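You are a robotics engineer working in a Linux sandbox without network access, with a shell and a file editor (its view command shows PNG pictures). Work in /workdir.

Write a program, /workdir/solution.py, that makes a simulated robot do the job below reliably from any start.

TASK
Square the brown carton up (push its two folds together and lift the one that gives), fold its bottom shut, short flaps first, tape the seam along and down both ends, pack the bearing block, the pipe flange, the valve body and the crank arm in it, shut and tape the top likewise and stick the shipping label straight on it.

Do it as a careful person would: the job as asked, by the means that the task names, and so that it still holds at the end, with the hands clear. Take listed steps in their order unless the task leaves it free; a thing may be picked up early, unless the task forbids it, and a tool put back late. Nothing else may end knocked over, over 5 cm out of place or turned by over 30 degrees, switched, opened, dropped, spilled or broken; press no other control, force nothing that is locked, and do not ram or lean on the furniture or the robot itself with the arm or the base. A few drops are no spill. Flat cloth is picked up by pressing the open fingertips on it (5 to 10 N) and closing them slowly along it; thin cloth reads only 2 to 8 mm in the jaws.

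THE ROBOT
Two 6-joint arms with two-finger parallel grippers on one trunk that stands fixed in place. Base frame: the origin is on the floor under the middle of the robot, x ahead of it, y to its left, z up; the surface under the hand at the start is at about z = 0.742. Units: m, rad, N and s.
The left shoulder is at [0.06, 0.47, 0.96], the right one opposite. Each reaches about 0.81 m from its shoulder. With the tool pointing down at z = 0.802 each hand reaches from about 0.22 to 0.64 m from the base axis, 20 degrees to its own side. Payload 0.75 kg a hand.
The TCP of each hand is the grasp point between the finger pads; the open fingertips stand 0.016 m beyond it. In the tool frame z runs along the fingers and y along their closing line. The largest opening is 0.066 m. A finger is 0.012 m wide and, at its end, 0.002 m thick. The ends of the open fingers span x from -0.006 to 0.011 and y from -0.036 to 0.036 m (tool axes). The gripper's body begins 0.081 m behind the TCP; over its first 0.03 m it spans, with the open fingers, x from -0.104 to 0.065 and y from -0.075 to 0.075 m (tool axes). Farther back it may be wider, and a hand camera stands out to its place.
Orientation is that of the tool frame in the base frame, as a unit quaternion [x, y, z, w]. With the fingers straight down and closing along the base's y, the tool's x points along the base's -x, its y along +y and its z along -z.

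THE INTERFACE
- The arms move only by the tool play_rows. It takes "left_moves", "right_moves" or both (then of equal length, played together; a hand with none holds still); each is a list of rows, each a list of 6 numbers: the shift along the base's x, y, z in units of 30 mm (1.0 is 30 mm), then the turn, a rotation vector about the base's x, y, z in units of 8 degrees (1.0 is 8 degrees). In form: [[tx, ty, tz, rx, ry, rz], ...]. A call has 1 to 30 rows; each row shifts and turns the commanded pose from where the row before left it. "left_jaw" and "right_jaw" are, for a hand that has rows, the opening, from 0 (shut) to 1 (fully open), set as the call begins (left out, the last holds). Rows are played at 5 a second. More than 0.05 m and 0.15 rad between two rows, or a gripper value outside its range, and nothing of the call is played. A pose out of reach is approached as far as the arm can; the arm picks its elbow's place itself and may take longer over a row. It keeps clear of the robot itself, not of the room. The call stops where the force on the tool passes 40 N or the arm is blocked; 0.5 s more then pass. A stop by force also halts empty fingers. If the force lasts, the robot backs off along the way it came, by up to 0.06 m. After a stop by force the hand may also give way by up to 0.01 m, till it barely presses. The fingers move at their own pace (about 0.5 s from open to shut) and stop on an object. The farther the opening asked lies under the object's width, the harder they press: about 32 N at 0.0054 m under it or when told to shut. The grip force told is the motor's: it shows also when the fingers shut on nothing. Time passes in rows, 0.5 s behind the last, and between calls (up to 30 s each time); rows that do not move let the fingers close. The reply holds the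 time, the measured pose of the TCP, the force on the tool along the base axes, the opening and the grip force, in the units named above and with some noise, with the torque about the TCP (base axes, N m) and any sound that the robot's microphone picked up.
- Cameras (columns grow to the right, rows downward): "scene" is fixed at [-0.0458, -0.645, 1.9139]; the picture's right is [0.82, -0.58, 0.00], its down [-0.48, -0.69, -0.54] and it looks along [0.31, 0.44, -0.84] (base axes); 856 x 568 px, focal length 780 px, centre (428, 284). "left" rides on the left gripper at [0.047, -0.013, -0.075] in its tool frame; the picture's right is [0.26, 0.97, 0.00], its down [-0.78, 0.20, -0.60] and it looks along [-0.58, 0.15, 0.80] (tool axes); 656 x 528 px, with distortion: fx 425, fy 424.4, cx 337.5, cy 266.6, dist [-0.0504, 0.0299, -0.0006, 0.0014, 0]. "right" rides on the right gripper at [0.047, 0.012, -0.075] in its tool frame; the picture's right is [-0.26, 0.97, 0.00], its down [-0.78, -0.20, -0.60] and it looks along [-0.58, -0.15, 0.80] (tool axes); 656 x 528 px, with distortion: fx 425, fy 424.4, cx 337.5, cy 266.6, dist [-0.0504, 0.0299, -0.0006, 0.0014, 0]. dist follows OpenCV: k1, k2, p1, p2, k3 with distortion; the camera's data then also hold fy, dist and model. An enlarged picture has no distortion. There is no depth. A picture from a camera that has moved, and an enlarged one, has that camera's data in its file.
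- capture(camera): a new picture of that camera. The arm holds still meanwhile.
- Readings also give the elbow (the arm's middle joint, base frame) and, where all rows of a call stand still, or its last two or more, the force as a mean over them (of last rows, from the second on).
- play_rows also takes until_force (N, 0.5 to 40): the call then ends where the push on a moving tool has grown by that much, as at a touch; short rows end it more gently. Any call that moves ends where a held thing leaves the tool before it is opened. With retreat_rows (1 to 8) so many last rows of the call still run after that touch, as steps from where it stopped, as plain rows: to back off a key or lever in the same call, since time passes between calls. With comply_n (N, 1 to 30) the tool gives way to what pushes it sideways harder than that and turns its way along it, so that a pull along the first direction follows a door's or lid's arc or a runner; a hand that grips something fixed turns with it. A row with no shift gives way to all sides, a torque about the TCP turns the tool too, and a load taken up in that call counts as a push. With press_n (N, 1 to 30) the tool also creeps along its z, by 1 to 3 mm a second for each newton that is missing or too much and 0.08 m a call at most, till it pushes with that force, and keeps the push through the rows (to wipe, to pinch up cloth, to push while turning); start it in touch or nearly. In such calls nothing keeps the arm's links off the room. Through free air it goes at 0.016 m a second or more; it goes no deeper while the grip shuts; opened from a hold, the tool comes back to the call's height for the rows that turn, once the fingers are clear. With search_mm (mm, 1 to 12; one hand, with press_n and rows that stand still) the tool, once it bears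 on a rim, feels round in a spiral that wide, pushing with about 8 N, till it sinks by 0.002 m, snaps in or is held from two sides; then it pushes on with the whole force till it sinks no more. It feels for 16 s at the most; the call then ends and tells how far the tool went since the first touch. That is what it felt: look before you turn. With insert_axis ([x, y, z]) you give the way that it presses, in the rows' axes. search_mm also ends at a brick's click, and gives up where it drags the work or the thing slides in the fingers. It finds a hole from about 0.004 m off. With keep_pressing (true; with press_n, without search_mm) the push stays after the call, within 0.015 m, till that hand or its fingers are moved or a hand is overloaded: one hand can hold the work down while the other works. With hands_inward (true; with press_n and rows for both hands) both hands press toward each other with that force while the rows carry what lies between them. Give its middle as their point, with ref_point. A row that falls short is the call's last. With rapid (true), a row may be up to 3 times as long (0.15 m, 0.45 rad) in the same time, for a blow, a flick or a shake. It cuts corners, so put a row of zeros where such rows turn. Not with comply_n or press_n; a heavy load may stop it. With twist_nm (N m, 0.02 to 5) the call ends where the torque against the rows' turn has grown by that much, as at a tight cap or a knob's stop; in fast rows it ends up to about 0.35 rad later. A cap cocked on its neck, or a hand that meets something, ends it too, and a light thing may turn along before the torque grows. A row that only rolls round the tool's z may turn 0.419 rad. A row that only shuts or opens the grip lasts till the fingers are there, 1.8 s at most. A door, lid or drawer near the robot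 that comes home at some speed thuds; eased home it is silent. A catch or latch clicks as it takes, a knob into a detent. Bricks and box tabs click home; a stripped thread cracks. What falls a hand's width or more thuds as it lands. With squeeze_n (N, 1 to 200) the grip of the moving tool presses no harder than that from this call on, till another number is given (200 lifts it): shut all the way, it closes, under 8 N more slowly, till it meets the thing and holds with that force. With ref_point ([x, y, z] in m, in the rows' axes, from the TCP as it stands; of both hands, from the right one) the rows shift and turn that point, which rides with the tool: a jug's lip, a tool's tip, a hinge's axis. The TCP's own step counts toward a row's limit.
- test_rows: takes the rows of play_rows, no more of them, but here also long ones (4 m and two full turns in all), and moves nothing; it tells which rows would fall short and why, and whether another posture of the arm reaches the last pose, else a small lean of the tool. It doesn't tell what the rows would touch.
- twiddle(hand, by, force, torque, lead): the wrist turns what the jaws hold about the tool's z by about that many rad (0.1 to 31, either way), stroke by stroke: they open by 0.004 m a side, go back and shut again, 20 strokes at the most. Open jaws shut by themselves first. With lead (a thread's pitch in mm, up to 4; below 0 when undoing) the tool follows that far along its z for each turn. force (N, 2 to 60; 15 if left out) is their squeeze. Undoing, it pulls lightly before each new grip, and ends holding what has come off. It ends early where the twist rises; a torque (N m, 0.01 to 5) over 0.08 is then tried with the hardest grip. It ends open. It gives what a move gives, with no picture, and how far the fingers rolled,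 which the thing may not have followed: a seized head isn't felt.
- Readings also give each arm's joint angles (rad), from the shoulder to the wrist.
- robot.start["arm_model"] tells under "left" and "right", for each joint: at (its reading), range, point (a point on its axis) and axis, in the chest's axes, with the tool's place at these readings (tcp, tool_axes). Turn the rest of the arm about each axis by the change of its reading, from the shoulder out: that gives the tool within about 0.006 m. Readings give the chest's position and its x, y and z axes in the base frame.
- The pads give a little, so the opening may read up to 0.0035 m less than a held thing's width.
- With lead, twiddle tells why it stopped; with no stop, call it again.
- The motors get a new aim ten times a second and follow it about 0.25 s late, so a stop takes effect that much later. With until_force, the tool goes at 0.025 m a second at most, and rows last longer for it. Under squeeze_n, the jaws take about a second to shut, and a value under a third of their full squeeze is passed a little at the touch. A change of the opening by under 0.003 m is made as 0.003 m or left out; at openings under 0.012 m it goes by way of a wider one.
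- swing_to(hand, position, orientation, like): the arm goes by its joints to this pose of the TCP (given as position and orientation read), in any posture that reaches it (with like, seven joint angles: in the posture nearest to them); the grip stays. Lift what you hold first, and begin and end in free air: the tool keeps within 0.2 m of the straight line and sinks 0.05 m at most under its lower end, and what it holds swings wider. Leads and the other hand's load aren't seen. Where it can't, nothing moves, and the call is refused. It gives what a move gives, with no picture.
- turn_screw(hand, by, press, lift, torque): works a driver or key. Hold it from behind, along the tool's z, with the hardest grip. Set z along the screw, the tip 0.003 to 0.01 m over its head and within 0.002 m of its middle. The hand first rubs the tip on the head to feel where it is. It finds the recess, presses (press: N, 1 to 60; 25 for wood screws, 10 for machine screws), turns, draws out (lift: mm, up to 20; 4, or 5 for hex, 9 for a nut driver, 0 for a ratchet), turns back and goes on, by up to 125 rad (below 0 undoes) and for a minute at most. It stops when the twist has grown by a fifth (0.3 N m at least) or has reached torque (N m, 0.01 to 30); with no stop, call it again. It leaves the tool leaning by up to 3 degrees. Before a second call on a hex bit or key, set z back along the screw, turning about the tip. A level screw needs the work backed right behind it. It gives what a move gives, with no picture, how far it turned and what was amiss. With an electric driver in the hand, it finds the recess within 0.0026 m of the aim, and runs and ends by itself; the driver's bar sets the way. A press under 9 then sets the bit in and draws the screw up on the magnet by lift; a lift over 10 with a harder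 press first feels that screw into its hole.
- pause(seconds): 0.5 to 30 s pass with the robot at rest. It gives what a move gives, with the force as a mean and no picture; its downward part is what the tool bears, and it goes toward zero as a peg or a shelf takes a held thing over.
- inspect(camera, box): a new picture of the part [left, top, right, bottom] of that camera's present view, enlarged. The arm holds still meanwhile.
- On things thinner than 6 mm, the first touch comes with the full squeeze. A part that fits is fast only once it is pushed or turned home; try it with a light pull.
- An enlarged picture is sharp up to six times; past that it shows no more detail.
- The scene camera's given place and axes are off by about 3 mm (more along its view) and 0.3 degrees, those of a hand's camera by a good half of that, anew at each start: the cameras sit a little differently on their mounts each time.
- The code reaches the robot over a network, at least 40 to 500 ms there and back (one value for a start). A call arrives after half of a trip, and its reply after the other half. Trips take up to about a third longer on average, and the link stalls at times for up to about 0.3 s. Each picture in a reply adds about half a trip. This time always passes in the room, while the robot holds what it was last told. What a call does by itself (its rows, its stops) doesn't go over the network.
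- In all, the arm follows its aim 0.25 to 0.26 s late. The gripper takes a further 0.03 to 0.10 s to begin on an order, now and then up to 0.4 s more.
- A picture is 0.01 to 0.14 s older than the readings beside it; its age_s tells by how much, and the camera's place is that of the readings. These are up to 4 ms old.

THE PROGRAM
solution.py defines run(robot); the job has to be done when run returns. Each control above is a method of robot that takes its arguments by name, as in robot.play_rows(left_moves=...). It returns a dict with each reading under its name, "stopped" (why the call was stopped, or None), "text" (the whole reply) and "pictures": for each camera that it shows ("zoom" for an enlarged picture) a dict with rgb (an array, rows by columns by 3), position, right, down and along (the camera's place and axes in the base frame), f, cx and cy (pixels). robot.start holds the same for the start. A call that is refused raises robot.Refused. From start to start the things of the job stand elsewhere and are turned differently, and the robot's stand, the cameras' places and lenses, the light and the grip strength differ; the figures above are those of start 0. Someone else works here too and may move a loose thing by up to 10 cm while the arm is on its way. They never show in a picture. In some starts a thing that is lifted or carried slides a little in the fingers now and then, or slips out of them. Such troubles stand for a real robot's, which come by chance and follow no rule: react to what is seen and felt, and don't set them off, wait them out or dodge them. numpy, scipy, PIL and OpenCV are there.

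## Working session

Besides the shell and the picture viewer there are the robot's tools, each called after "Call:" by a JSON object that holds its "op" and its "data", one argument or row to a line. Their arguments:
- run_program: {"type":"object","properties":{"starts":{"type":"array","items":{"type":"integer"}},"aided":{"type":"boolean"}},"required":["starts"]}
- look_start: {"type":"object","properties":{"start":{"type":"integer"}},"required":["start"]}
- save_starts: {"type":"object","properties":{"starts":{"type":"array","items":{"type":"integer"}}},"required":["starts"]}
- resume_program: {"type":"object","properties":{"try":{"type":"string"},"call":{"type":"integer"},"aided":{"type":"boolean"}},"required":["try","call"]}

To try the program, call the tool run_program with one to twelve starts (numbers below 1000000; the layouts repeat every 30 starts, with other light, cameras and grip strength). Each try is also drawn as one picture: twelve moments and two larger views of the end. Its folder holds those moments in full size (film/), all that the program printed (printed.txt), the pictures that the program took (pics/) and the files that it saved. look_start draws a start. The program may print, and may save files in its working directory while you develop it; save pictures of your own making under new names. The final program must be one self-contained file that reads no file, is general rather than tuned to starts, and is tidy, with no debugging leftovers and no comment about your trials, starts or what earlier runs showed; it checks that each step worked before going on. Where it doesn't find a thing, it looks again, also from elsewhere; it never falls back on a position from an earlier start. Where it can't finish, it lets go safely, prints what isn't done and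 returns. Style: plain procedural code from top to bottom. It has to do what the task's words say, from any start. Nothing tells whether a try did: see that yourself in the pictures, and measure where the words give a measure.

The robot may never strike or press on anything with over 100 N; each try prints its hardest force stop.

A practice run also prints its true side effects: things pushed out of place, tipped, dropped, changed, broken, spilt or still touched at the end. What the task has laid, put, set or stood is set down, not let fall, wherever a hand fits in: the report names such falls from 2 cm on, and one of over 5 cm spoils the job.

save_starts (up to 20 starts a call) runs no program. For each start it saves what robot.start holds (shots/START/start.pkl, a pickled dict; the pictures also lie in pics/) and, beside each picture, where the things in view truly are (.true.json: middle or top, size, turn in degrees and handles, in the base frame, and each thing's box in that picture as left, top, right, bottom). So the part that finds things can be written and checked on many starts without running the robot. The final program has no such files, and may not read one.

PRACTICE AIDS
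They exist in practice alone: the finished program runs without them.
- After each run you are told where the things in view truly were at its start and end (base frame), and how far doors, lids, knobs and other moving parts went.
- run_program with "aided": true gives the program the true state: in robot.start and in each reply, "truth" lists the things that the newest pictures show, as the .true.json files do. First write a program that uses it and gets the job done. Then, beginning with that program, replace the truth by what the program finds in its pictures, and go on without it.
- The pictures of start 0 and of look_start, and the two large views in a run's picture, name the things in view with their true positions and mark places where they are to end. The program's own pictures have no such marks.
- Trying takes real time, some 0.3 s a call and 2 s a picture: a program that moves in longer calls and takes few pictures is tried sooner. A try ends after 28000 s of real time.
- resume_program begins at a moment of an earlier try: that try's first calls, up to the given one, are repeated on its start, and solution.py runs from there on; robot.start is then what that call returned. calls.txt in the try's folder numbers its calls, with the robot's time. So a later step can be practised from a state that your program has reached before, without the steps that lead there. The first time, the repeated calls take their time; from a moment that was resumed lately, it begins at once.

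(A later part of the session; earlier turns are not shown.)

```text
truly, at the end (base frame, m): brown carton middle [0.385, 0.033, 0.794], turned -26.0 degrees; shipping label middle [0.37, -0.005, 0.847], turned -115.0 degrees; label feeder middle [0.501, 0.343, 0.777], turned -100.0 degrees; red tape gun middle [0.512, -0.369, 0.769], turned -10.0 degrees; brown carton back wall middle [0.322, -0.108, 0.794], turned to 91.7 degrees (shut 90.0, open 0.0); brown carton back top flap middle [0.339, -0.073, 0.845], turned to 89.9 degrees (shut 90.0, open 0.0); brown carton right top flap middle [0.42, -0.07, 0.841], turned to 90.0 degrees (shut 90.0, open 0.0); brown carton right wall middle [0.455, -0.086, 0.794], turned to 88.3 degrees (shut 90.0, open 0.0); brown carton left top flap middle [0.288, -0.005, 0.841], turned to 90.0 degrees (shut 90.0, open 0.0); brown carton front top flap middle [0.369, -0.002, 0.845], turned to 90.3 degrees (shut 90.0, open 0.0); brown carton left wall middle [0.253, 0.011, 0.794], turned to 88.3 degrees (shut 90.0, open 0.0)
truly, parts that move: brown carton back bottom flap turns from 90 (shut) to 0 (open) degrees: 0 at the start, -0.5 to 90.3 on the way, 90 at the end; brown carton left wall turns from 90 (shut) to 0 (open) degrees: 2 at the start, 2 to 135 on the way, 88.3 at the end; brown carton left bottom flap turns from 90 (shut) to 0 (open) degrees: 0 at the start, 0 to 145.4 on the way, 89.7 at the end; brown carton back wall turns from 90 (shut) to 0 (open) degrees: 178 at the start, 45 to 178 on the way, 91.7 at the end; brown carton front bottom flap turns from 90 (shut) to 0 (open) degrees: 0 at the start, -0.6 to 90.3 on the way, 90 at the end; brown carton left top flap turns from 90 (shut) to 0 (open) degrees: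 0 at the start, 0 to 138.7 on the way, 90 at the end; brown carton front top flap turns from 90 (shut) to 0 (open) degrees: 0 at the start, -83.2 to 90.3 on the way, 90.3 at the end; brown carton back top flap turns from 90 (shut) to 0 (open) degrees: 0 at the start, -80.4 to 90.3 on the way, 89.9 at the end

start 132: the program ran to its end; ended at 1467 s after 838 calls; force stops 0; side effects: none; picture: runs/117_start132/film.png
truly, at the start (base frame, m): brown carton middle [0.492, -0.002, 0.744], turned -101.0 degrees; bearing block middle [0.325, 0.292, 0.754], turned -40.0 degrees; brown carton inside top [0.449, 0.007, 0.82], turned -101.0 degrees; pipe flange middle [0.319, -0.335, 0.756], turned -81.0 degrees; valve body middle [0.323, 0.441, 0.757], turned 88.0 degrees; crank arm middle [0.354, -0.49, 0.752], turned 42.0 degrees; shipping label middle [0.466, 0.357, 0.815], turned -88.0 degrees; brown carton back bottom flap middle [0.375, -0.131, 0.753], turned to 0.0 degrees (shut 90.0, open 0.0); brown carton back wall middle [0.463, -0.149, 0.753], turned to 178.0 degrees (shut 90.0, open 0.0); brown carton front bottom flap middle [0.405, 0.016, 0.744], turned to 0.0 degrees (shut 90.0, open 0.0); brown carton left bottom flap middle [0.416, 0.05, 0.75], turned to 0.0 degrees (shut 90.0, open 0.0); brown carton back top flap middle [0.55, -0.166, 0.753], turned to 0.0 degrees (shut 90.0, open 0.0); brown carton left wall middle [0.499, 0.033, 0.75], turned to 2.0 degrees (shut 90.0, open 0.0); brown carton front top flap middle [0.579, -0.019, 0.744], turned to 0.0 degrees (shut 90.0, open 0.0); brown carton left top flap middle [0.583, 0.016, 0.75], turned to 0.0 degrees (shut 90.0, open 0.0); label feeder middle [0.492, 0.358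, 0.777], turned -88.0 degrees
truly, at the end (base frame, m): brown carton middle [0.39, 0.049, 0.794], turned -26.0 degrees; shipping label middle [0.378, 0.014, 0.847], turned -116.0 degrees; label feeder middle [0.492, 0.358, 0.777], turned -88.0 degrees; brown carton back wall middle [0.327, -0.091, 0.794], turned to 92.4 degrees (shut 90.0, open 0.0); brown carton back top flap middle [0.344, -0.057, 0.845], turned to 89.6 degrees (shut 90.0, open 0.0); red tape gun middle [0.547, -0.354, 0.769], turned -2.0 degrees; brown carton right top flap middle [0.424, -0.055, 0.841], turned to 90.0 degrees (shut 90.0, open 0.0); brown carton left top flap middle [0.293, 0.013, 0.841], turned to 90.0 degrees (shut 90.0, open 0.0); brown carton left wall middle [0.258, 0.028, 0.794], turned to 87.6 degrees (shut 90.0, open 0.0); brown carton front top flap middle [0.373, 0.015, 0.845], turned to 90.3 degrees (shut 90.0, open 0.0); brown carton right wall middle [0.459, -0.071, 0.794], turned to 87.6 degrees (shut 90.0, open 0.0)
truly, parts that move: brown carton back bottom flap turns from 90 (shut) to 0 (open) degrees: 0 at the start, 0 to 90.3 on the way, 90 at the end; brown carton back wall turns from 90 (shut) to 0 (open) degrees: 178 at the start, 45 to 178 on the way, 92.4 at the end; brown carton front bottom flap turns from 90 (shut) to 0 (open) degrees: 0 at the start, 0 to 90.3 on the way, 90 at the end; brown carton left bottom flap turns from 90 (shut) to 0 (open) degrees: 0 at the start, 0 to 144.3 on the way, 89.7 at the end; brown carton back top flap turns from 90 (shut) to 0 (open) degrees: 0 at the start, -79.4 to 90.3 on the way, 89.6 at the end; brown carton left wall turns from 90 (shut) to 0 (open) degrees: 2 at the start, 2 to 135 on the way, 87.6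 at the end; brown carton front top flap turns from 90 (shut) to 0 (open) degrees: 0 at the start, -82.4 to 90.3 on the way, 90.3 at the end; brown carton left top flap turns from 90 (shut) to 0 (open) degrees: 0 at the start, 0 to 144 on the way, 90 at the end

start 133: the program ran to its end; ended at 1330 s after 829 calls; force stops 0; side effects: none; picture: runs/117_start133/film.png
truly, at the start (base frame, m): brown carton middle [0.485, -0.017, 0.744], turned -87.0 degrees; bearing block middle [0.376, 0.285, 0.754], turned -28.0 degrees; brown carton inside top [0.441, -0.02, 0.82], turned -87.0 degrees; pipe flange middle [0.339, -0.277, 0.756], turned -151.0 degrees; valve body middle [0.38, 0.376, 0.757], turned 23.0 degrees; crank arm middle [0.335, -0.408, 0.752], turned -86.0 degrees; shipping label middle [0.492, 0.327, 0.815], turned -78.0 degrees; brown carton left bottom flap middle [0.398, 0.013, 0.75], turned to 0.0 degrees (shut 90.0, open 0.0); brown carton back bottom flap middle [0.406, -0.172, 0.753], turned to 0.0 degrees (shut 90.0, open 0.0); brown carton front bottom flap middle [0.397, -0.023, 0.744], turned to 0.0 degrees (shut 90.0, open 0.0); brown carton left wall middle [0.483, 0.018, 0.75], turned to 2.0 degrees (shut 90.0, open 0.0); brown carton back wall middle [0.494, -0.167, 0.753], turned to 178.0 degrees (shut 90.0, open 0.0); label feeder middle [0.518, 0.332, 0.777], turned -78.0 degrees; brown carton left top flap middle [0.568, 0.023, 0.75], turned to 0.0 degrees (shut 90.0, open 0.0); brown carton back top flap middle [0.583, -0.161, 0.753], turned to 0.0 degrees (shut 90.0, open 0.0); brown carton front top flap middle [0.574, -0.012, 0.744], turned to 0.0 degrees (shut 90.0, open 0.0)
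truly, at the end (base frame, m): brown carton middle [0.431, 0.045, 0.794], turned -24.0 degrees; shipping label middle [0.419, 0.007, 0.847], turned -113.0 degrees; label feeder middle [0.518, 0.332, 0.777], turned -78.0 degrees; brown carton back wall middle [0.374, -0.098, 0.794], turned to 92.4 degrees (shut 90.0, open 0.0); brown carton back top flap middle [0.389, -0.063, 0.845], turned to 89.5 degrees (shut 90.0, open 0.0); red tape gun middle [0.6, -0.372, 0.769], turned -12.0 degrees; brown carton left top flap middle [0.335, 0.005, 0.841], turned to 90.0 degrees (shut 90.0, open 0.0); brown carton left wall middle [0.3, 0.019, 0.794], turned to 87.6 degrees (shut 90.0, open 0.0); brown carton right wall middle [0.505, -0.071, 0.794], turned to 87.6 degrees (shut 90.0, open 0.0); brown carton front top flap middle [0.415, 0.01, 0.845], turned to 90.3 degrees (shut 90.0, open 0.0)
truly, parts that move: brown carton left bottom flap turns from 90 (shut) to 0 (open) degrees: 0 at the start, 0 to 145.6 on the way, 89.7 at the end; brown carton back bottom flap turns from 90 (shut) to 0 (open) degrees: 0 at the start, 0 to 90.4 on the way, 90 at the end; brown carton front bottom flap turns from 90 (shut) to 0 (open) degrees: 0 at the start, -0.3 to 90.3 on the way, 90 at the end; brown carton left wall turns from 90 (shut) to 0 (open) degrees: 2 at the start, 2 to 135 on the way, 87.6 at the end; brown carton back wall turns from 90 (shut) to 0 (open) degrees: 178 at the start, 45 to 178 on the way, 92.4 at the end; brown carton left top flap turns from 90 (shut) to 0 (open) degrees: 0 at the start, 0 to 144.9 on the way, 90 at the end; brown carton back top flap turns from 90 (shut) to 0 (open) degrees: 0 at the start, -79.4 to 90.3 on the way, 89.5 at the end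; brown carton front top flap turns from 90 (shut) to 0 (open) degrees: 0 at the start, -82.9 to 90.3 on the way, 90.3 at the end

start 134: the program ran to its end; ended at 1276 s after 824 calls; force stops 0; side effects: none; picture: runs/117_start134/film.png
truly, at the start (base frame, m): brown carton middle [0.408, 0.046, 0.744], turned -95.0 degrees; bearing block middle [0.412, 0.44, 0.754], turned 77.0 degrees; brown carton inside top [0.364, 0.049, 0.82], turned -95.0 degrees; pipe flange middle [0.315, -0.28, 0.756], turned -94.0 degrees; valve body middle [0.283, 0.247, 0.757], turned 22.0 degrees; crank arm middle [0.296, -0.396, 0.752], turned 85.0 degrees; shipping label middle [0.45, 0.31, 0.815], turned -90.0 degrees; label feeder middle [0.476, 0.31, 0.777], turned -90.0 degrees; brown carton back bottom flap middle [0.307, -0.096, 0.753], turned to 0.0 degrees (shut 90.0, open 0.0); brown carton left wall middle [0.411, 0.081, 0.75], turned to 2.0 degrees (shut 90.0, open 0.0); brown carton left bottom flap middle [0.327, 0.088, 0.75], turned to 0.0 degrees (shut 90.0, open 0.0); brown carton back wall middle [0.396, -0.104, 0.753], turned to 178.0 degrees (shut 90.0, open 0.0); brown carton left top flap middle [0.496, 0.073, 0.75], turned to 0.0 degrees (shut 90.0, open 0.0); brown carton front bottom flap middle [0.32, 0.053, 0.744], turned to 0.0 degrees (shut 90.0, open 0.0); brown carton front top flap middle [0.497, 0.038, 0.744], turned to 0.0 degrees (shut 90.0, open 0.0); brown carton back top flap middle [0.484, -0.111, 0.753], turned to 0.0 degrees (shut 90.0, open 0.0)
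truly, at the end (base frame, m): brown carton middle [0.39, 0.043, 0.794], turned -26.0 degrees; shipping label middle [0.373, 0.008, 0.847], turned -116.0 degrees; label feeder middle [0.476, 0.31, 0.777], turned -90.0 degrees; red tape gun middle [0.525, -0.337, 0.769], turned -3.0 degrees; brown carton back wall middle [0.325, -0.096, 0.794], turned to 90.7 degrees (shut 90.0, open 0.0); brown carton back top flap middle [0.342, -0.062, 0.845], turned to 89.6 degrees (shut 90.0, open 0.0); brown carton right top flap middle [0.424, -0.059, 0.841], turned to 90.0 degrees (shut 90.0, open 0.0); brown carton left top flap middle [0.291, 0.006, 0.841], turned to 90.0 degrees (shut 90.0, open 0.0); brown carton right wall middle [0.458, -0.076, 0.794], turned to 89.3 degrees (shut 90.0, open 0.0); brown carton left wall middle [0.257, 0.022, 0.794], turned to 89.3 degrees (shut 90.0, open 0.0); brown carton front top flap middle [0.374, 0.008, 0.845], turned to 90.3 degrees (shut 90.0, open 0.0)
truly, parts that move: brown carton back bottom flap turns from 90 (shut) to 0 (open) degrees: 0 at the start, -1 to 90.3 on the way, 90 at the end; brown carton left wall turns from 90 (shut) to 0 (open) degrees: 2 at the start, 2 to 135 on the way, 89.3 at the end; brown carton left bottom flap turns from 90 (shut) to 0 (open) degrees: 0 at the start, 0 to 142.5 on the way, 89.7 at the end; brown carton back wall turns from 90 (shut) to 0 (open) degrees: 178 at the start, 45 to 178 on the way, 90.7 at the end; brown carton left top flap turns from 90 (shut) to 0 (open) degrees: 0 at the start, 0 to 138.6 on the way, 90 at the end; brown carton front bottom flap turns from 90 (shut) to 0 (open) degrees: 0 at the start, -1.9 to 90.3 on the way, 90 at the end; brown carton front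 top flap turns from 90 (shut) to 0 (open) degrees: 0 at the start, -82.9 to 90.3 on the way, 90.3 at the end; brown carton back top flap turns from 90 (shut) to 0 (open) degrees: 0 at the start, -80.7 to 90.3 on the way, 89.6 at the end

start 136: the program ran to its end; ended at 1395 s after 848 calls; force stops 0; side effects: none; picture: runs/117_start136/film.png
truly, at the start (base frame, m): brown carton middle [0.36, 0.046, 0.744], turned -102.0 degrees; bearing block middle [0.302, 0.283, 0.754], turned -49.0 degrees; brown carton inside top [0.316, 0.056, 0.82], turned -102.0 degrees; pipe flange middle [0.276, -0.316, 0.756], turned -85.0 degrees; valve body middle [0.324, 0.41, 0.757], turned -42.0 degrees; crank arm middle [0.26, -0.444, 0.752], turned 130.0 degrees; shipping label middle [0.424, 0.296, 0.815], turned -86.0 degrees; brown carton back wall middle [0.328, -0.1, 0.753], turned to 178.0 degrees (shut 90.0, open 0.0); brown carton back top flap middle [0.415, -0.119, 0.753], turned to 0.0 degrees (shut 90.0, open 0.0); brown carton back bottom flap middle [0.242, -0.081, 0.753], turned to 0.0 degrees (shut 90.0, open 0.0); brown carton front top flap middle [0.447, 0.028, 0.744], turned to 0.0 degrees (shut 90.0, open 0.0); label feeder middle [0.45, 0.298, 0.777], turned -86.0 degrees; brown carton front bottom flap middle [0.273, 0.065, 0.744], turned to 0.0 degrees (shut 90.0, open 0.0); brown carton left wall middle [0.367, 0.081, 0.75], turned to 2.0 degrees (shut 90.0, open 0.0); brown carton left top flap middle [0.45, 0.063, 0.75], turned to 0.0 degrees (shut 90.0, open 0.0); brown carton left bottom flap middle [0.284, 0.099, 0.75], turned to 0.0 degrees (shut 90.0, open 0.0)
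truly, at the end (base frame, m): brown carton middle [0.382, 0.03, 0.794], turned -28.0 degrees; shipping label middle [0.367, -0.008, 0.847], turned -118.0 degrees; label feeder middle [0.45, 0.298, 0.777], turned -86.0 degrees; red tape gun middle [0.477, -0.352, 0.769], turned 31.0 degrees; brown carton back wall middle [0.316, -0.109, 0.794], turned to 92.2 degrees (shut 90.0, open 0.0); brown carton back top flap middle [0.333, -0.075, 0.845], turned to 89.9 degrees (shut 90.0, open 0.0); brown carton right top flap middle [0.414, -0.075, 0.841], turned to 90.0 degrees (shut 90.0, open 0.0); brown carton right wall middle [0.448, -0.091, 0.794], turned to 87.8 degrees (shut 90.0, open 0.0); brown carton left top flap middle [0.284, -0.004, 0.841], turned to 90.0 degrees (shut 90.0, open 0.0); brown carton front top flap middle [0.364, -0.004, 0.845], turned to 90.3 degrees (shut 90.0, open 0.0); brown carton left wall middle [0.25, 0.012, 0.794], turned to 87.8 degrees (shut 90.0, open 0.0)
truly, parts that move: brown carton back wall turns from 90 (shut) to 0 (open) degrees: 178 at the start, 45 to 178 on the way, 92.2 at the end; brown carton back top flap turns from 90 (shut) to 0 (open) degrees: 0 at the start, -81.7 to 90.3 on the way, 89.9 at the end; brown carton back bottom flap turns from 90 (shut) to 0 (open) degrees: 0 at the start, -2 to 90.4 on the way, 90 at the end; brown carton front top flap turns from 90 (shut) to 0 (open) degrees: 0 at the start, -82.8 to 90.3 on the way, 90.3 at the end; brown carton front bottom flap turns from 90 (shut) to 0 (open) degrees: 0 at the start, -6.8 to 90.4 on the way, 90 at the end; brown carton left wall turns from 90 (shut) to 0 (open) degrees: 2 at the start, 2 to 135 on the way, 87.8 at the end; brown carton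 left top flap turns from 90 (shut) to 0 (open) degrees: 0 at the start, 0 to 138.6 on the way, 90 at the end; brown carton left bottom flap turns from 90 (shut) to 0 (open) degrees: 0 at the start, 0 to 152.6 on the way, 89.7 at the end

start 138: the program ran to its end; ended at 1408 s after 981 calls; force stops 0; side effects: none; picture: runs/117_start138/film.png
truly, at the start (base frame, m): brown carton middle [0.404, 0.036, 0.744], turned -79.0 degrees; bearing block middle [0.285, 0.407, 0.754], turned -33.0 degrees; brown carton inside top [0.36, 0.027, 0.82], turned -79.0 degrees; pipe flange middle [0.232, -0.272, 0.756], turned 68.0 degrees; valve body middle [0.253, 0.305, 0.757], turned -106.0 degrees; crank arm middle [0.27, -0.439, 0.752], turned -86.0 degrees; shipping label middle [0.432, 0.325, 0.815], turned -109.0 degrees; brown carton back bottom flap middle [0.346, -0.129, 0.753], turned to 0.0 degrees (shut 90.0, open 0.0); brown carton back wall middle [0.433, -0.111, 0.753], turned to 178.0 degrees (shut 90.0, open 0.0); brown carton left wall middle [0.397, 0.07, 0.75], turned to 2.0 degrees (shut 90.0, open 0.0); label feeder middle [0.456, 0.316, 0.777], turned -109.0 degrees; brown carton front bottom flap middle [0.316, 0.018, 0.744], turned to 0.0 degrees (shut 90.0, open 0.0); brown carton left bottom flap middle [0.313, 0.053, 0.75], turned to 0.0 degrees (shut 90.0, open 0.0); brown carton left top flap middle [0.48, 0.087, 0.75], turned to 0.0 degrees (shut 90.0, open 0.0); brown carton back top flap middle [0.52, -0.094, 0.753], turned to 0.0 degrees (shut 90.0, open 0.0); brown carton front top flap middle [0.491, 0.053, 0.744], turned to 0.0 degrees (shut 90.0, open 0.0)
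truly, at the end (base frame, m): brown carton middle [0.38, 0.053, 0.794], turned -26.0 degrees; shipping label middle [0.364, 0.017, 0.847], turned -117.0 degrees; label feeder middle [0.456, 0.316, 0.777], turned -109.0 degrees; red tape gun middle [0.474, -0.362, 0.769], turned -3.0 degrees; brown carton back wall middle [0.317, -0.087, 0.794], turned to 92.4 degrees (shut 90.0, open 0.0); brown carton back top flap middle [0.334, -0.053, 0.845], turned to 89.6 degrees (shut 90.0, open 0.0); brown carton right top flap middle [0.414, -0.051, 0.841], turned to 90.0 degrees (shut 90.0, open 0.0); brown carton left top flap middle [0.283, 0.017, 0.841], turned to 90.0 degrees (shut 90.0, open 0.0); brown carton left wall middle [0.248, 0.032, 0.794], turned to 87.6 degrees (shut 90.0, open 0.0); brown carton front top flap middle [0.363, 0.019, 0.845], turned to 90.3 degrees (shut 90.0, open 0.0); brown carton right wall middle [0.449, -0.066, 0.794], turned to 87.6 degrees (shut 90.0, open 0.0)
truly, parts that move: brown carton back bottom flap turns from 90 (shut) to 0 (open) degrees: 0 at the start, 0 to 90.3 on the way, 90 at the end; brown carton back wall turns from 90 (shut) to 0 (open) degrees: 178 at the start, 45 to 178 on the way, 92.4 at the end; brown carton left wall turns from 90 (shut) to 0 (open) degrees: 2 at the start, 2 to 135 on the way, 87.6 at the end; brown carton front bottom flap turns from 90 (shut) to 0 (open) degrees: 0 at the start, 0 to 90.3 on the way, 90 at the end; brown carton left bottom flap turns from 90 (shut) to 0 (open) degrees: 0 at the start, 0 to 145.6 on the way, 89.7 at the end; brown carton left top flap turns from 90 (shut) to 0 (open) degrees: 0 at the start, 0 to 144.8 on the way, 90 at the end; brown carton back top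 flap turns from 90 (shut) to 0 (open) degrees: 0 at the start, -79.9 to 90.3 on the way, 89.6 at the end; brown carton front top flap turns from 90 (shut) to 0 (open) degrees: 0 at the start, -85.8 to 90.3 on the way, 90.3 at the end
```

```bash
cd /workdir; ls runs/117_start122 | head -50; tail -40 runs/117_start122/log.txt | cut -c1-220
```

```text
calls.txt
f_001.png
f_002.png
f_003.png
f_004.png
f_005.png
f_006.png
f_007.png
f_008.png
f_009.png
f_010.png
f_011.png
f_012.png
f_013.png
f_014.png
f_015.png
f_016.png
f_017.png
f_018.png
f_019.png
f_020.png
f_021.png
f_022.png
f_023.png
f_024.png
film
film.png
log.txt
pics
printed.txt
s_001_FAILED.png
solution.py
state_seen.pkl
state_short1.pkl
state_square.pkl
state_up.pkl
r 99 -4 11 L-8 P -0.0 -4.3 lag -0 -4 0 [z 11 y -4 t89] rip
r 99 0 14 L-8 P 0.0 0.0 lag -2 -0 -3 [z 17 y -3 t90]
r 137 0 -11 L-77 P 0.0 0.0 lag -1 -5 -1 [z -16 y 3 yaw -1]
edge [0.4, 0.01, 0.868] 155.0 90 fbf=90 ftf=-3 kbf=90 lbf=90 lw=87 rbf=90
grip [-0.8527, -0.2703, 0.0794] [-0.0346, 0.5312, 0.379] 41.924 0.7665
r 137 0 -11 L-77 P 0.0 0.0 lag -1 -6 0 [z -16 y 2 yaw -1]
r 125 0 -11 L-77 P -1.2 -0.0 lag 3 -2 -2 [z -16 y -1 yaw -1] rip
r 120 0 -19 L-75 P -3.0 -0.6 lag -1 -2 -2 [z -27 y 1 yaw -1] rip
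r 120 -1 -28 L-74 P -3.0 -0.8 lag 1 -2 -4 [z -36 y -0 yaw -1]
r 120 -1 -38 L-72 P -3.0 -1.2 lag 1 -2 -0 [z -49 y 2 yaw -2] rip
near [0.4, 0.009, 0.868] 155.0 90 fbf=90 ftf=-3 kbf=90 lbf=90 lw=87 rbf=90
grip [-0.1328, 0.0673, 0.2739] [0.0356, 2.0606, 1.3188] 39.8587 0.749
r 119 0 -48 L-62 P -2.3 -1.0 lag -0 -1 -1 [z -57 y -3 yaw 0]
r 119 0 -48 L-52 P -2.3 -1.0 lag 2 -3 0 [z -58 y -2 yaw 0]
r 119 0 -48 L-46 P -2.3 -1.0 lag 3 -2 1 [z -59 y -3 yaw 0]
r 119 0 -48 L-41 P -2.3 -1.0 lag 2 -2 1 [z -58 y -4 yaw 0] snap
r 160 0 -48 L-41 P 0.0 0.0 lag -1 0 -1 [z -57 y -7 yaw 1]
r 150 30 50 L-30 P 0.0 0.0 lag -1 4 -0 [z 44 y 20 t91]
off [0.401, 0.012, 0.868] 155.0 90 fbf=90 kbf=90 lbf=90 lw=87 rbf=90
grip [3.8441, 0.4542, -1.1296] [0.4751, 12.3803, -0.8865] 27.4897 0.4839
lay 0.2905
nose [0.602, -0.171, 0.897] -131.0 179 fbf=90 lw=87 rbf=90
laid [0.7025, 0.0887, -2.0948, 2.9148, -11.0081, 13.7354]
laid [0.604, -0.165, 0.897] -129.0 179 fbf=90 kbf=90 rbf=90
spot tape gun [0.5136, -0.3654, 0.4507] 0.8539 1.0
gun off 0.0131 16.5129
shares [0.03, 0.03, 0.03]
shares [0.15, 0.06, 0.06]
shares [0.19, 0.07, 0.08]
carton is bottom up [0.5155, -0.1305] [60.4, 82.0, 89.5, 95.9] 0.19
shares [0.02, 0.03, 0.03]
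shares [0.1, 0.08, 0.05]
shares [0.29, 0.1, 0.15]
carton is bottom up [0.5232, -0.1223] [61.4, 80.6, 90.1, 96.8] 0.29
shares [0.04, 0.03, 0.03]
shares [0.08, 0.09, 0.06]
shares [0.18, 0.07, 0.06]
carton is bottom up [0.5232, -0.1223] [61.4, 80.6, 90.1, 96.8] 0.29
!! FAILED tape1 Trouble("the carton can't be made out") 
FAILED [0.604, -0.165, 0.897] -129.0 179 fbf=90 rbf=90
```

```bash
cd /workdir; cp -r src tools/src_117; python3 tools/odd.py 2>&1 | tail -40 | cut -c1-220; wc -l src/*.py
```

```text
107_start66 set down z -7; the label isn't in the jaws; the label isn't in the jaws; the label isn't in the jaws; FAILED label Trouble("the label isn't straight on the carton") 
107_start67 the bearing block can't be found; the bearing block can't be found; the bearing block can't be found; FAILED packed Trouble("the bearing block isn't in the carton") 
107_start69 set down z -9; row 9 (right hand): the held thing left the tool; the ; the tape gun has slipped out of the hand; tape gun moved 46; tape gun moved 49
107_start70 the tape doesn't come off the roll
107_start72 valve body off plan 9; set down z -7
107_start73 set down z -6
109_start74 set down z -8
109_start76 grip [-9. -2. -2.] 0.5197; set down z -9
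109_start77 set down z -12; row 5 (right hand): the force on the tool passed its l; row 6 (right hand): the force on the tool passed its l; row 5 (right hand): the force on the tool passed its l; row 5 (right hand): the 
109_start78 set down z -6
109_start79 set down z -7
109_start80 the tape doesn't come off the roll; set down z -6
109_start83 the tape doesn't come off the roll; set down z -5
109_start85 the fingers didn't get down into the carton; the fingers didn't get down into the carton; FAILED short1 Trouble("the short flaps don't stay in") 
109_start86 set down z -8
109_start88 pipe flange off plan 15; set down z -5; crank arm off plan 9; row 5 (right hand): the force on the tool passed its l
111_start80 the tape doesn't come off the roll; the tape doesn't come off the roll
115_start105 row 1 (left hand): the force on the tool passed its li; row 3 (left hand): the force on the tool passed its li; row 1 (left hand): the force on the tool passed its li; row 1 (left hand): the force on the too
115_start107 set down z -7
115_start110 row 10 (right hand): the held thing left the tool; the; grip [9. 0. 3.] 0.3894; row 1 (right hand): the force on the tool passed its l; row 3 (right hand): the held thing left the tool; the ; set down z -6
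115_start111 grip [-7. -1. -1.] 0.5672; set down z -7
115_start114 set down z 9
115_start115 set down z -5
115_start118 pipe flange off plan 12; set down z -5
115_start94 set down z -5
115_start95 set down z 6; set down z -8
115_start97 set down z -8
116_start105 set down z -10
117_start120 set down z 5
117_start122 FAILED tape1 Trouble("the carton can't be made out") 
117_start126 set down z -8
117_start128 set down z -7
117_start129 set down z -5
117_start130 set down z -6
117_start131 set down z 10; set down z 9
117_start132 set down z -8
117_start133 set down z 9; set down z -6
117_start134 set down z -9
117_start136 set down z -11
117_start138 grip [ 8. -2.  0.] 0.5932; set down z -9
   272 src/carton.py
   143 src/dev.py
    44 src/dev0.py
   234 src/flaps.py
   126 src/geom.py
   344 src/gun.py
   147 src/label.py
   166 src/main.py
   469 src/motion.py
   172 src/parts.py
    44 src/seam.py
   235 src/square.py
   121 src/survey.py
   157 src/things.py
   308 src/vision.py
  2982 total
```

```bash
cd /workdir; cat src/gun.py src/seam.py
```

```text
from parts import *

# ---------------------------------------------------------------- the tape gun

# The gun's frame lies in the middle of its outline: x from the handle to the roller, z out of the hub.
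ROLLER, GUN_NOSE, GUN_PINCH, GUN_MIDDLE = vec(0.1415, -0.050, 0.0), vec(0.150, -0.045, -0.029), vec(-0.046, -0.018, -0.018), vec(0.025, -0.005, -0.003)
GUN_WEIGHT, ROLLER_RADIUS, HANDLE_WIDTH, DROOP = 3.0, 0.012, 0.023, 39 * DEG
# What the hand's camera sees of the held gun: the end of the handle and the rim of the roll.
GUN_LINES = {"handle": np.vstack([chain([(x, -28.3) for x in range(-65, -29, 6)] + [*arc(-28.8, -23.5, 4.8, -90, -45)], 11.9, False),
                                  chain([*arc(-28.8, -23.5, 4.8, -30, 0), *((-24, y) for y in range(-22, -13, 2)), *arc(-28.8, -12.5, 4.8, 0, 90),
                                         *((x, -7.7) for x in range(-35, -67, -6))], 14.9, False)]),
             "roll": np.vstack([chain([(-4.3, 44.5)] * 7, np.linspace(0, -22.9, 7), False),
                                chain([arc(35.6, 8.6, 53.7, a, a)[0] for a in range(138, 172, 3)], -22.9, False)])}
GRIP_SPREAD = vec(0.003, 0.001, 0.0018, 0.015, 0.075, 0.025)


def gun_grip(droop):
    """The tool in the gun's frame, once the gun has swung down about the fingertips by this much."""
    return tip_pose(GUN_PINCH, ry(-droop) @ axes(-EZ, -EY))


def droop_of(grip):
    return np.arctan2(grip[0, 2], -grip[2, 2])


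def lying_gun(S):
    return shifted(S["things"]["tape gun"], -GUN_NOSE[2] * EZ)


def within_wrist(G, about, more=0.0):
    """The lying gun, turned about one of its points as far as the wrist's roll needs, and more."""
    roll = arm_solutions("right", G @ gun_grip(0))[0][5]
    return G @ turned(np.eye(4), EZ * np.sign(roll) * (max(0.0, abs(roll) - 161 * DEG) + more), about)


def raised_gun(G, pitch):
    """The gun with its handle raised and its nose on the bench, drawn back to where the arm reaches it well."""
    gun = turned(np.eye(4), EY * pitch, GUN_NOSE)
    return G @ shifted(gun, EX * (GUN_PINCH - at(gun, GUN_PINCH) - max(0.0, G[0, 3] - 0.47) * pitch ** 2 / 1.2))


def slopes(image, blur):
    """The direction in which an image rises, at full length where it rises clearly."""
    slope = np.dstack(np.gradient(cv2.GaussianBlur(image, (0, 0), blur))[::-1]) * blur
    return (slope / np.hypot(np.linalg.norm(slope, axis=2), 0.14)[..., None]).astype(np.float32)


def fit_grip(S, guess):
    """The tool in the gun's frame as the hand's camera shows it, or None where the gun isn't in the jaws."""
    if not 0.016 < width(S, "right") < 0.032:
        return None
    view, random = look(S, "right"), np.random.default_rng(0)
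    images, camera = {"handle": view["red"] + view["blue"], "roll": -view["blue"]}, inv(tool(S, "right")) @ view["T"]

    def agreement(X, rising):
        turns = Rotation.from_rotvec(X[:, 3:]).as_matrix() @ guess[:3, :3]
        scores = []
        for name, lines in GUN_LINES.items():
            uv = project(view, (lines.reshape(-1, 3) - at(guess, TIP) - X[:, None, :3]) @ turns + TIP, camera)
            middle, along = (uv[:, ::2] + uv[:, 1::2]) / 2, uv[:, 1::2] - uv[:, ::2]
            across = np.sum(sample(rising[name], middle) * along[..., ::-1] * (1, -1), 2) / np.linalg.norm(along, axis=2)
            scores.append(np.where(middle.min(2) > 5, across, 0.45))
        return np.hstack(scores)

    X = random.normal(size=(3000, 6)) * GRIP_SPREAD * 1.5
    for blur in (9, 5, 2.2):
        rising = {name: slopes(image, blur) for name, image in images.items()}
        for _ in range(4):
            best = X[np.argsort(0.3 * np.sum((X / GRIP_SPREAD) ** 2, 1) - agreement(X, rising).sum(1))[:60]]
            a, b, c = best[random.integers(60, size=(3, 900))]
            X = np.vstack([best, a + 0.6 * (b - c)])
    grip, score = turned(shifted(guess, X[0, :3]), X[0, 3:], at(guess, TIP) + X[0, :3]), agreement(X[:1], rising).mean()
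    note("grip", X[0, :3] * 1000, X[0, 3:] / DEG, droop_of(grip) / DEG, score)
    show_fit([view], [(name, at(tool(S, "right") @ inv(grip), lines)) for name, lines in GUN_LINES.items()])
    return grip if score > 0.35 else guess


def carry_gun(S, grip):
    S["grip"], S["point"]["right"], S["load"]["right"] = grip, at(inv(grip), ROLLER), (at(inv(grip), GUN_MIDDLE), GUN_WEIGHT)


def let_go_of_gun(S):
    S["grip"], S["point"]["right"], S["load"]["right"], S["push"]["right"] = None, TIP, (TIP, 0.0), np.zeros(3)
    set_jaw(S, "right", 0.05, squeeze_n=200)
    go(S, "right", eased("right", shifted(S["aim"]["right"], 0.10 * EZ)), step=0.02)


def take_gun(S):
    """Pinch the handle lightly and raise it, so that the gun swings in the jaws; then grip hard and lift it by standing it on its nose."""
    for _ in range(4):
        before = S["things"]["tape gun"]
        S["gun's place"] = find_thing(S, "tape gun", 0.34) @ inv(before) @ S["gun's place"]
        G = lying_gun(S)
        T = within_wrist(G, GUN_PINCH) @ gun_grip(0)
        travel(S, right=shifted(T, 0.07 * EZ), jaws={"right": 0.055}, floor=0.85)
        go(S, "right", shifted(T, 0.035 * EZ), step=0.015)
        settle(S, "right")
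        if seen_below(S, "tape gun") is not None:
            go(S, "right", T, step=0.012)
            settle(S, "right", tries=2)
            set_jaw(S, "right", 0.0, 7, squeeze_n=20)
        if holds(S, "right", HANDLE_WIDTH):
            poses = [raised_gun(within_wrist(G, GUN_PINCH, s * 12 * DEG), s * 62 * DEG) @ gun_grip(min(s * 62 * DEG, DROOP))
                     for s in np.linspace(0, 1, 10)[1:]]
            note("raise", ease("right", poses)[0])
            S["grip"], S["load"]["right"] = gun_grip(DROOP), (TIP, 0.7 * GUN_WEIGHT)
            go(S, "right", poses[:5], step=0.012)
            set_jaw(S, "right", 0.0, 2, squeeze_n=200)
            go(S, "right", poses[5:], step=0.015)
            peek(S, "stood")
            carry_gun(S, S["grip"])
            go(S, "right", shifted(poses[-1], 0.05 * EZ), step=0.015)
            if holds(S, "right", HANDLE_WIDTH):
                return
        touched = width(S, "right") < 0.045
        let_go_of_gun(S)
        if touched:
            find_thing(S, "tape gun", 0.34)
    raise Trouble("the tape gun doesn't stay in the hand")


def lay_gun_down(S):
    """The nose comes down first; then the handle, which swings back in the jaws."""
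    G, S["push"]["right"] = within_wrist(lying_gun(S), GUN_PINCH), np.zeros(3)
    travel(S, right=eased("right", shifted(raised_gun(G, 62 * DEG) @ S["grip"], 0.09 * EZ)), floor=1.05)
    grip = check_grip(S)
    poses = [raised_gun(G, s * 55 * DEG) @ turned(grip, EY * droop_of(grip) * max(0.0, 1 - s / 0.7), at(grip, TIP)) for s in np.linspace(1, 0, 8)]
    note("lay", ease("right", poses)[0])
    go(S, "right", shifted(poses[0], 0.03 * EZ), step=0.02)
    settle(S, "right", within=0.004)
    peek(S, "nose")
    go(S, "right", poses[0], step=0.01)
    S["load"]["right"] = (TIP, 0.5 * GUN_WEIGHT)
    go(S, "right", poses[1:-1], step=0.012)
    S["load"]["right"] = (TIP, 0.0)
    go(S, "right", [poses[-1]] * 3, step=0.008)
    note("laid", lag(S, "right") * 1000)
    peek(S, "laid")
    let_go_of_gun(S)


def straighten_gun(S):
    """Where the gun has come to lie askew, slide it back to its place by its handle."""
    for _ in range(2):
        frame, goal = find_thing(S, "tape gun", 0.34), S["gun's place"]
        note("gun off", gap(frame, goal)[0], gap(frame, goal)[1] / DEG)
        if np.all(np.less(gap(frame, goal), (0.03, 21 * DEG))):
            return
        grips = [tip_pose(GUN_PINCH - GUN_NOSE[2] * EZ, ry(-lean * DEG) @ axes(-EZ, EY)) for lean in (0, 15, 30)]
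        grip = best_of(grips, lambda grip: ease("right", [frame @ grip, goal @ grip])[0] / 0.5)[0]
        travel(S, right=shifted(frame @ grip, 0.07 * EZ), jaws={"right": 0.055}, floor=0.85)
        go(S, "right", shifted(frame @ grip, 0.035 * EZ), step=0.015)
        settle(S, "right")
        go(S, "right", frame @ grip, step=0.012)
        set_jaw(S, "right", 0.0, 5)
        go(S, "right", [goal @ grip] * 3, step=0.008, turn=0.06)
        let_go_of_gun(S)


# ---------------------------------------------------------------- taping

END, OFF_FACE, ROLL_STEP = LENGTH / 2 + BOARD, 0.012, 0.009
# For each face: the way and strength of the push, the roller's first and last place in the seam's frame, the gun's lean
# at these, how often the roll rasps on the way, which it does once for each two centimetres of tape, and how far the gun gives.
FAR_WALL = {"into": EX, "press": 3.1, "first": vec(-END - ROLLER_RADIUS, 0, -0.0465), "last": vec(-END - ROLLER_RADIUS, 0, -0.008),
            "leans": (0, -3), "rasps": 3, "give": 0.016}
TOP = {"into": -EZ, "press": 4.3, "first": vec(0.006 - END, 0, ROLLER_RADIUS), "last": vec(END - 0.009, 0, ROLLER_RADIUS),
       "leans": (-3, -9), "rasps": 12, "give": 0.005}
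NEAR_WALL = {"into": -EX, "press": 2.95, "first": vec(END + ROLLER_RADIUS, 0, -0.011), "last": vec(END + ROLLER_RADIUS, 0, -0.060),
             "leans": (-77, -69), "rasps": 3, "give": 0.005}


def seam_frame(box):
    """Frame on the middle of the shut carton's top, with x along the seam towards the robot."""
    return pose((*box["place"][:2], middle_frame(box)[2, 3] + HALF_LONG + BOARD / 2), rz(box["place"][2] + np.pi / 2))


def heard(S, sound):
    return any(sound in line for line in S["reply"]["text"].split("\n") if line.startswith("heard"))


def roller_at(S, tape):
    """Where the roller is by the joints: along the seam, beside it and over the top."""
    return at(inv(tape["frame"]), at(tool(S, "right"), S["point"]["right"]))


def taping_pose(S, tape, place, lean):
    """The tool with the roller at a place in the seam's frame and the handle trailing by the lean."""
    R = np.column_stack([-EZ, -EX, EY]) @ rz(-lean * DEG)
    return tape["frame"] @ pose(place + tape["aside"] * EY - R @ ROLLER, R) @ S["grip"]


def check_grip(S):
    rest(S)
    grip = fit_grip(S, S["grip"])
    if grip is None:
        let_go_of_gun(S)
        raise Trouble("the tape gun has slipped out of the hand")
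    carry_gun(S, grip)
    return grip


def roll_to(S, tape, places, lean, push=np.zeros(3), step=0.007):
    """Take the roller through places with a push, both in the seam's frame."""
    S["push"]["right"] = tape["frame"][:3, :3] @ push
    go(S, "right", [taping_pose(S, tape, place, a) for place, a in zip(np.atleast_2d(places), np.resize(lean, 9))], step=step, turn=9 * step)
    note("r %d %d %d L%d P %.1f %.1f lag %.0f %.0f %.0f" % (*(np.atleast_2d(places)[-1] + tape["aside"] * EY) * 1000, np.ravel(lean)[-1], *push[::2], *(np.atleast_2d(places)[-1] + tape["aside"] * EY - roller_at(S, tape)) * 1000), true_side(S), *[l[7:22] for l in S["reply"]["text"].split("\n") if l.startswith("heard")])


def spot_on(face, way, off=0.0):
    """The roller's place and the gun's lean some way along a face."""
    share = way / np.linalg.norm(face["last"] - face["first"])
    return face["first"] + share * (face["last"] - face["first"]) - off * face["into"], face["leans"][0] + share * (face["leans"][1] - face["leans"][0])


def bear_on(S, tape, face, drag=0.0):
    """Bring the roller to its place on the face. The aim follows what the gun gives, so that the push stays as asked.

    Returns how far the roller trails."""
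    (place, lean), ahead = spot_on(face, tape["way"], -tape["depth"]), unit(face["last"] - face["first"])
    roll_to(S, tape, place + tape["trim"] * EY, lean, tape["press"] * face["into"] + drag * ahead)
    behind = place + tape["aside"] * EY - roller_at(S, tape)
    tape["depth"] = np.clip(tape["depth"] - 0.9 * behind @ face["into"], -0.008, face["give"] + 0.016)
    tape["trim"] = np.clip(tape["trim"] + 0.5 * behind[1], -0.012, 0.012)
    return behind @ ahead


def set_roller(S, tape, face, press):
    """From free air, bring the roller to bear on a face, harder and harder till the roll rasps. Returns the sounds that this made."""
    sounds = set()
    check_grip(S)
    roll_to(S, tape, *spot_on(face, tape["way"], OFF_FACE))
    settle(S, "right")
    roll_to(S, tape, *spot_on(face, tape["way"]), 0.4 * press * face["into"])
    tape.update(trim=0.0, depth=face["give"], press=press)
    for more in (0.0, 0.0, 0.25, 0.25 * (tape["rasps"] == 0), 0.25 * (tape["rasps"] == 0)):
        sounds |= {sound for sound in ("rip", "snap") if heard(S, sound)}
        if "rip" in sounds:
            break
        tape["press"] += more
        bear_on(S, tape, face)
    return sounds | {sound for sound in ("rip", "snap") if heard(S, sound)}


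def roll_on(S, tape, face, until):
    """Roll while the tape comes off, and return whether it did all the way. At the foot of a wall it may snap on the other seam's tape."""
    drag = 0.6 * (face is not TOP)
    while tape["way"] < until and tape["rasps"] < face["rasps"]:
        tape["way"] = min(tape["way"] + ROLL_STEP, until)
        behind = bear_on(S, tape, face, drag)
        drag = np.clip(drag + 90 * behind, -1.0, 4.0)
        if heard(S, "snap") and face is FAR_WALL and tape["rasps"] == 1 and tape["way"] < 0.02:
            tape["laid"] = tape["way"] - behind - 0.005
            continue
        if heard(S, "snap") and heard(S, "rip") and face is NEAR_WALL and tape["way"] > 0.04:
            return True
        if heard(S, "snap") or tape["way"] - behind - tape["laid"] > 0.033 and not heard(S, "rip"):
            return False
        if heard(S, "rip"):
            tape["laid"], tape["rasps"] = tape["way"] - behind, tape["rasps"] + 1
    return tape["rasps"] == face["rasps"] or until - tape["laid"] < (0.024 if face is TOP else 0.012)


def tape_face(S, tape, face, share=1.0):
    """Roll the tape on over a face, or on from where it stopped. Where the roll falls silent, go back and try again, also to one side.

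    On a wall two rasps may run into one, so a single missing one is tried for only once."""
    bearing = tape["face"] is face
    if not bearing:
        tape.update(face=face, way=0.0, laid=0.0, rasps=0)
    for aside, more in ((0, 0), (0, 0.2), (-0.011, 0.2), (0.011, 0.2), (-0.022, 0.4), (0.022, 0.4)):
        if more or not bearing:
            tape["aside"] = aside
            sounds = set_roller(S, tape, face, face["press"] + more)
            if tape["rasps"] == 0 and "rip" in sounds:
                tape["rasps"] = 1
            elif sounds:
                tape["rasps"] = max(tape["rasps"] - 1, 1)
        if tape["rasps"] > 0 and roll_on(S, tape, face, share * np.linalg.norm(face["last"] - face["first"])):
            return
        if more and face is not TOP and tape["rasps"] == face["rasps"] - 1:
            return
        back = tape["laid"] + 0.003
        roll_to(S, tape, *zip(spot_on(face, tape["way"], OFF_FACE), spot_on(face, back, OFF_FACE)))
        tape["way"] = back
    raise Trouble("the tape doesn't come off the roll")


def round_edge(S, tape, after):
    """In free air from the end of one face to the start of the next."""
    (start, lean), (goal, next_lean) = spot_on(tape["face"], tape["way"], OFF_FACE), spot_on(after, 0.0, OFF_FACE)
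    roll_to(S, tape, *spot_on(tape["face"], tape["way"], 0.002))
    roll_to(S, tape, [start, start + 0.85 * after["into"] * ((goal - start) @ after["into"]), goal], [lean, next_lean, next_lean], step=0.012)


def hold_beside_seam(S, frame):
    """The left hand gets out of the gun's way and holds the carton down by its left flap."""
    poses = [frame @ tip_pose(vec(-0.02, -0.056, 0), axes(vec(-np.sin(tilt) * np.sin(skew), np.sin(tilt) * np.cos(skew), -np.cos(tilt)), sense * EX))
             for tilt in (35 * DEG, 45 * DEG) for skew in (0, 20 * DEG) for sense in (1, -1)]
    T = best_of(poses, lambda T: ease("left", [T])[0] / 0.7)[0]
    lift_off(S, "left")
    go(S, "left", [shifted(S["aim"]["left"], frame[:3, :3] @ away) for away in ((0.02, 0, 0.016), (0.03, -0.11, 0.016))], step=0.015)
    travel(S, left=shifted(T, frame[:3, :3] @ (0, -0.04, 0.03)), floor=frame[2, 3] + 0.03, jaws={"left": JAW})
    peek(S, "left off")
    go(S, "left", shifted(T, 0.012 * EZ))
    settle(S, "left")
    S["push"]["left"] = -14 * EZ
    go(S, "left", T, step=0.003)
    peek(S, "left on")


def cut_tape(S, tape):
    """Tipping the gun on the near wall brings its blade to the tape."""
    place = spot_on(NEAR_WALL, np.clip(tape["way"], 0.037, 0.045))[0]
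    check_grip(S)
    for lean in (-62, -52, -46, -41, -36, -31):
        roll_to(S, tape, place - tape["depth"] * EX, lean, -2.3 * EX - 1.0 * EZ)
        if heard(S, "snap") and not heard(S, "rip"):
            break
    roll_to(S, tape, place + 0.035 * EX, lean)


def lay_tape(S, box):
    """Up the far wall, along the seam and down the near wall."""
    tape = {"frame": seam_frame(box), "face": None, "aside": 0.0}
    start = FAR_WALL["first"] - 0.022 * EX
    travel(S, right=taping_pose(S, tape, vec(start[0], 0.08, 0.035), 0), floor=tape["frame"][2, 3] + 0.2)
    check_grip(S)
    roll_to(S, tape, [start * vec(1, 0, 0), start], 0, step=0.015)
    tape_face(S, tape, FAR_WALL)
    peek(S, "far")
    round_edge(S, tape, TOP)
    tape_face(S, tape, TOP, 0.55)
    peek(S, "middle")
    hold_beside_seam(S, tape["frame"])
    tape_face(S, tape, TOP)
    round_edge(S, tape, NEAR_WALL)
    peek(S, "edge")
    tape_face(S, tape, NEAR_WALL)
    peek(S, "near")
    cut_tape(S, tape)
    roll_to(S, tape, vec(0.15, 0.03, 0.05), -30, step=0.015)
    withdraw(S, "left")
    peek(S, "off")
from gun import *

# ---------------------------------------------------------------- looking at the tape


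def seam_points(box, along, across):
    """Points on the tape's way: along the top from its middle, and on down the end walls."""
    u, v = np.meshgrid(along, across, indexing="ij")
    return at(seam_frame(box), np.stack([np.clip(u, -END, END) - v * np.tan(box["fold"] - np.pi / 2), v, np.minimum(END - abs(u), 0.0)], -1))


def end_view(S, box, end):
    """A picture of the far (-1) or the near (1) end wall and of the top beside it."""
    hand, frame = HANDS[end < 0], seam_frame(box)
    target, things = at(frame, (end * END, 0, -0.015)), np.concatenate([obstacles(S, *S["packed"]), box_solids(box), ROBOT_BODY])
    viewing = remembering(lambda x: viewing_pose(hand, target, x[3], leaning(*x[:3])))

    def facing(x):
        sight = unit(at(viewing(x), HAND_CAMERA) - target) @ frame[:3, :3]
        return [(end * sight[0] - 0.3) / 0.3, (sight[2] - 0.3) / 0.25, (0.34 - x[3]) / 0.06]

    starts = [vec(25 * DEG, towards * DEG, closing * DEG, 0.25) for towards in range(0, 360, 45) for closing in range(0, 360, 45)]
    x = climb(starts, (0.1, 0.2, 0.2, 0.02), facing, lambda x: ease(hand, [viewing(x)])[0] / 0.4, lambda x: room_for(viewing(x), things, JAW) / 0.04, rounds=150)
    note("end view", end, x[:3] / DEG, x[3], facing(x))
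    travel(S, **{hand: viewing(x), other_hand(hand): parked(other_hand(hand))}, floor=frame[2, 3] + 0.06, jaws={hand: JAW})
    rest(S)
    return look(S, hand)


def tape_shown(box, views):
    """For each two centimetres of the tape's way, from the far end on: 1 where a view shows tape, 0 where the views show bare board, else nan."""
    along = np.concatenate([-END - vec(0.052, 0.032, 0.012), np.linspace(-0.104, 0.104, 12), END + vec(0.012, 0.032, 0.052)])
    points = seam_points(box, (along[:, None] + vec(-0.004, 0, 0.004)).ravel(), vec(-0.05, -0.043, -0.036, -0.012, -0.007, 0.007, 0.012, 0.036, 0.043, 0.05))
    normals = np.where(abs(along[:, None]) > END, np.sign(along[:, None]) * EX, EZ) @ seam_frame(box)[:3, :3].T
    contrast = np.full(len(along), np.nan)
    for view in views:
        uv, sight = project(view, points), view["T"][:3, 3] - points[1::3, 4]
        clear = sample(cv2.copyMakeBorder(view["hidden"].astype(np.float32), 2, 2, 2, 2, cv2.BORDER_CONSTANT, value=1), uv + 2).reshape(len(along), -1).max(1) < 0.5
        clear &= np.sum(sight * normals, 1) > 0.2 * np.linalg.norm(sight, axis=1)
        tint = sample(view["red"] - view["blue"], uv).reshape(len(along), 3, -1)
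        one, band, other = (np.median(part, (1, 2)) for part in np.split(tint, (3, 7), axis=2))
        contrast = np.fmax(contrast, np.where(clear, band - np.maximum(one, other), np.nan))
    note("tape", np.round(contrast, 2))
    return np.where(np.isnan(contrast), np.nan, contrast > 0.18)
```

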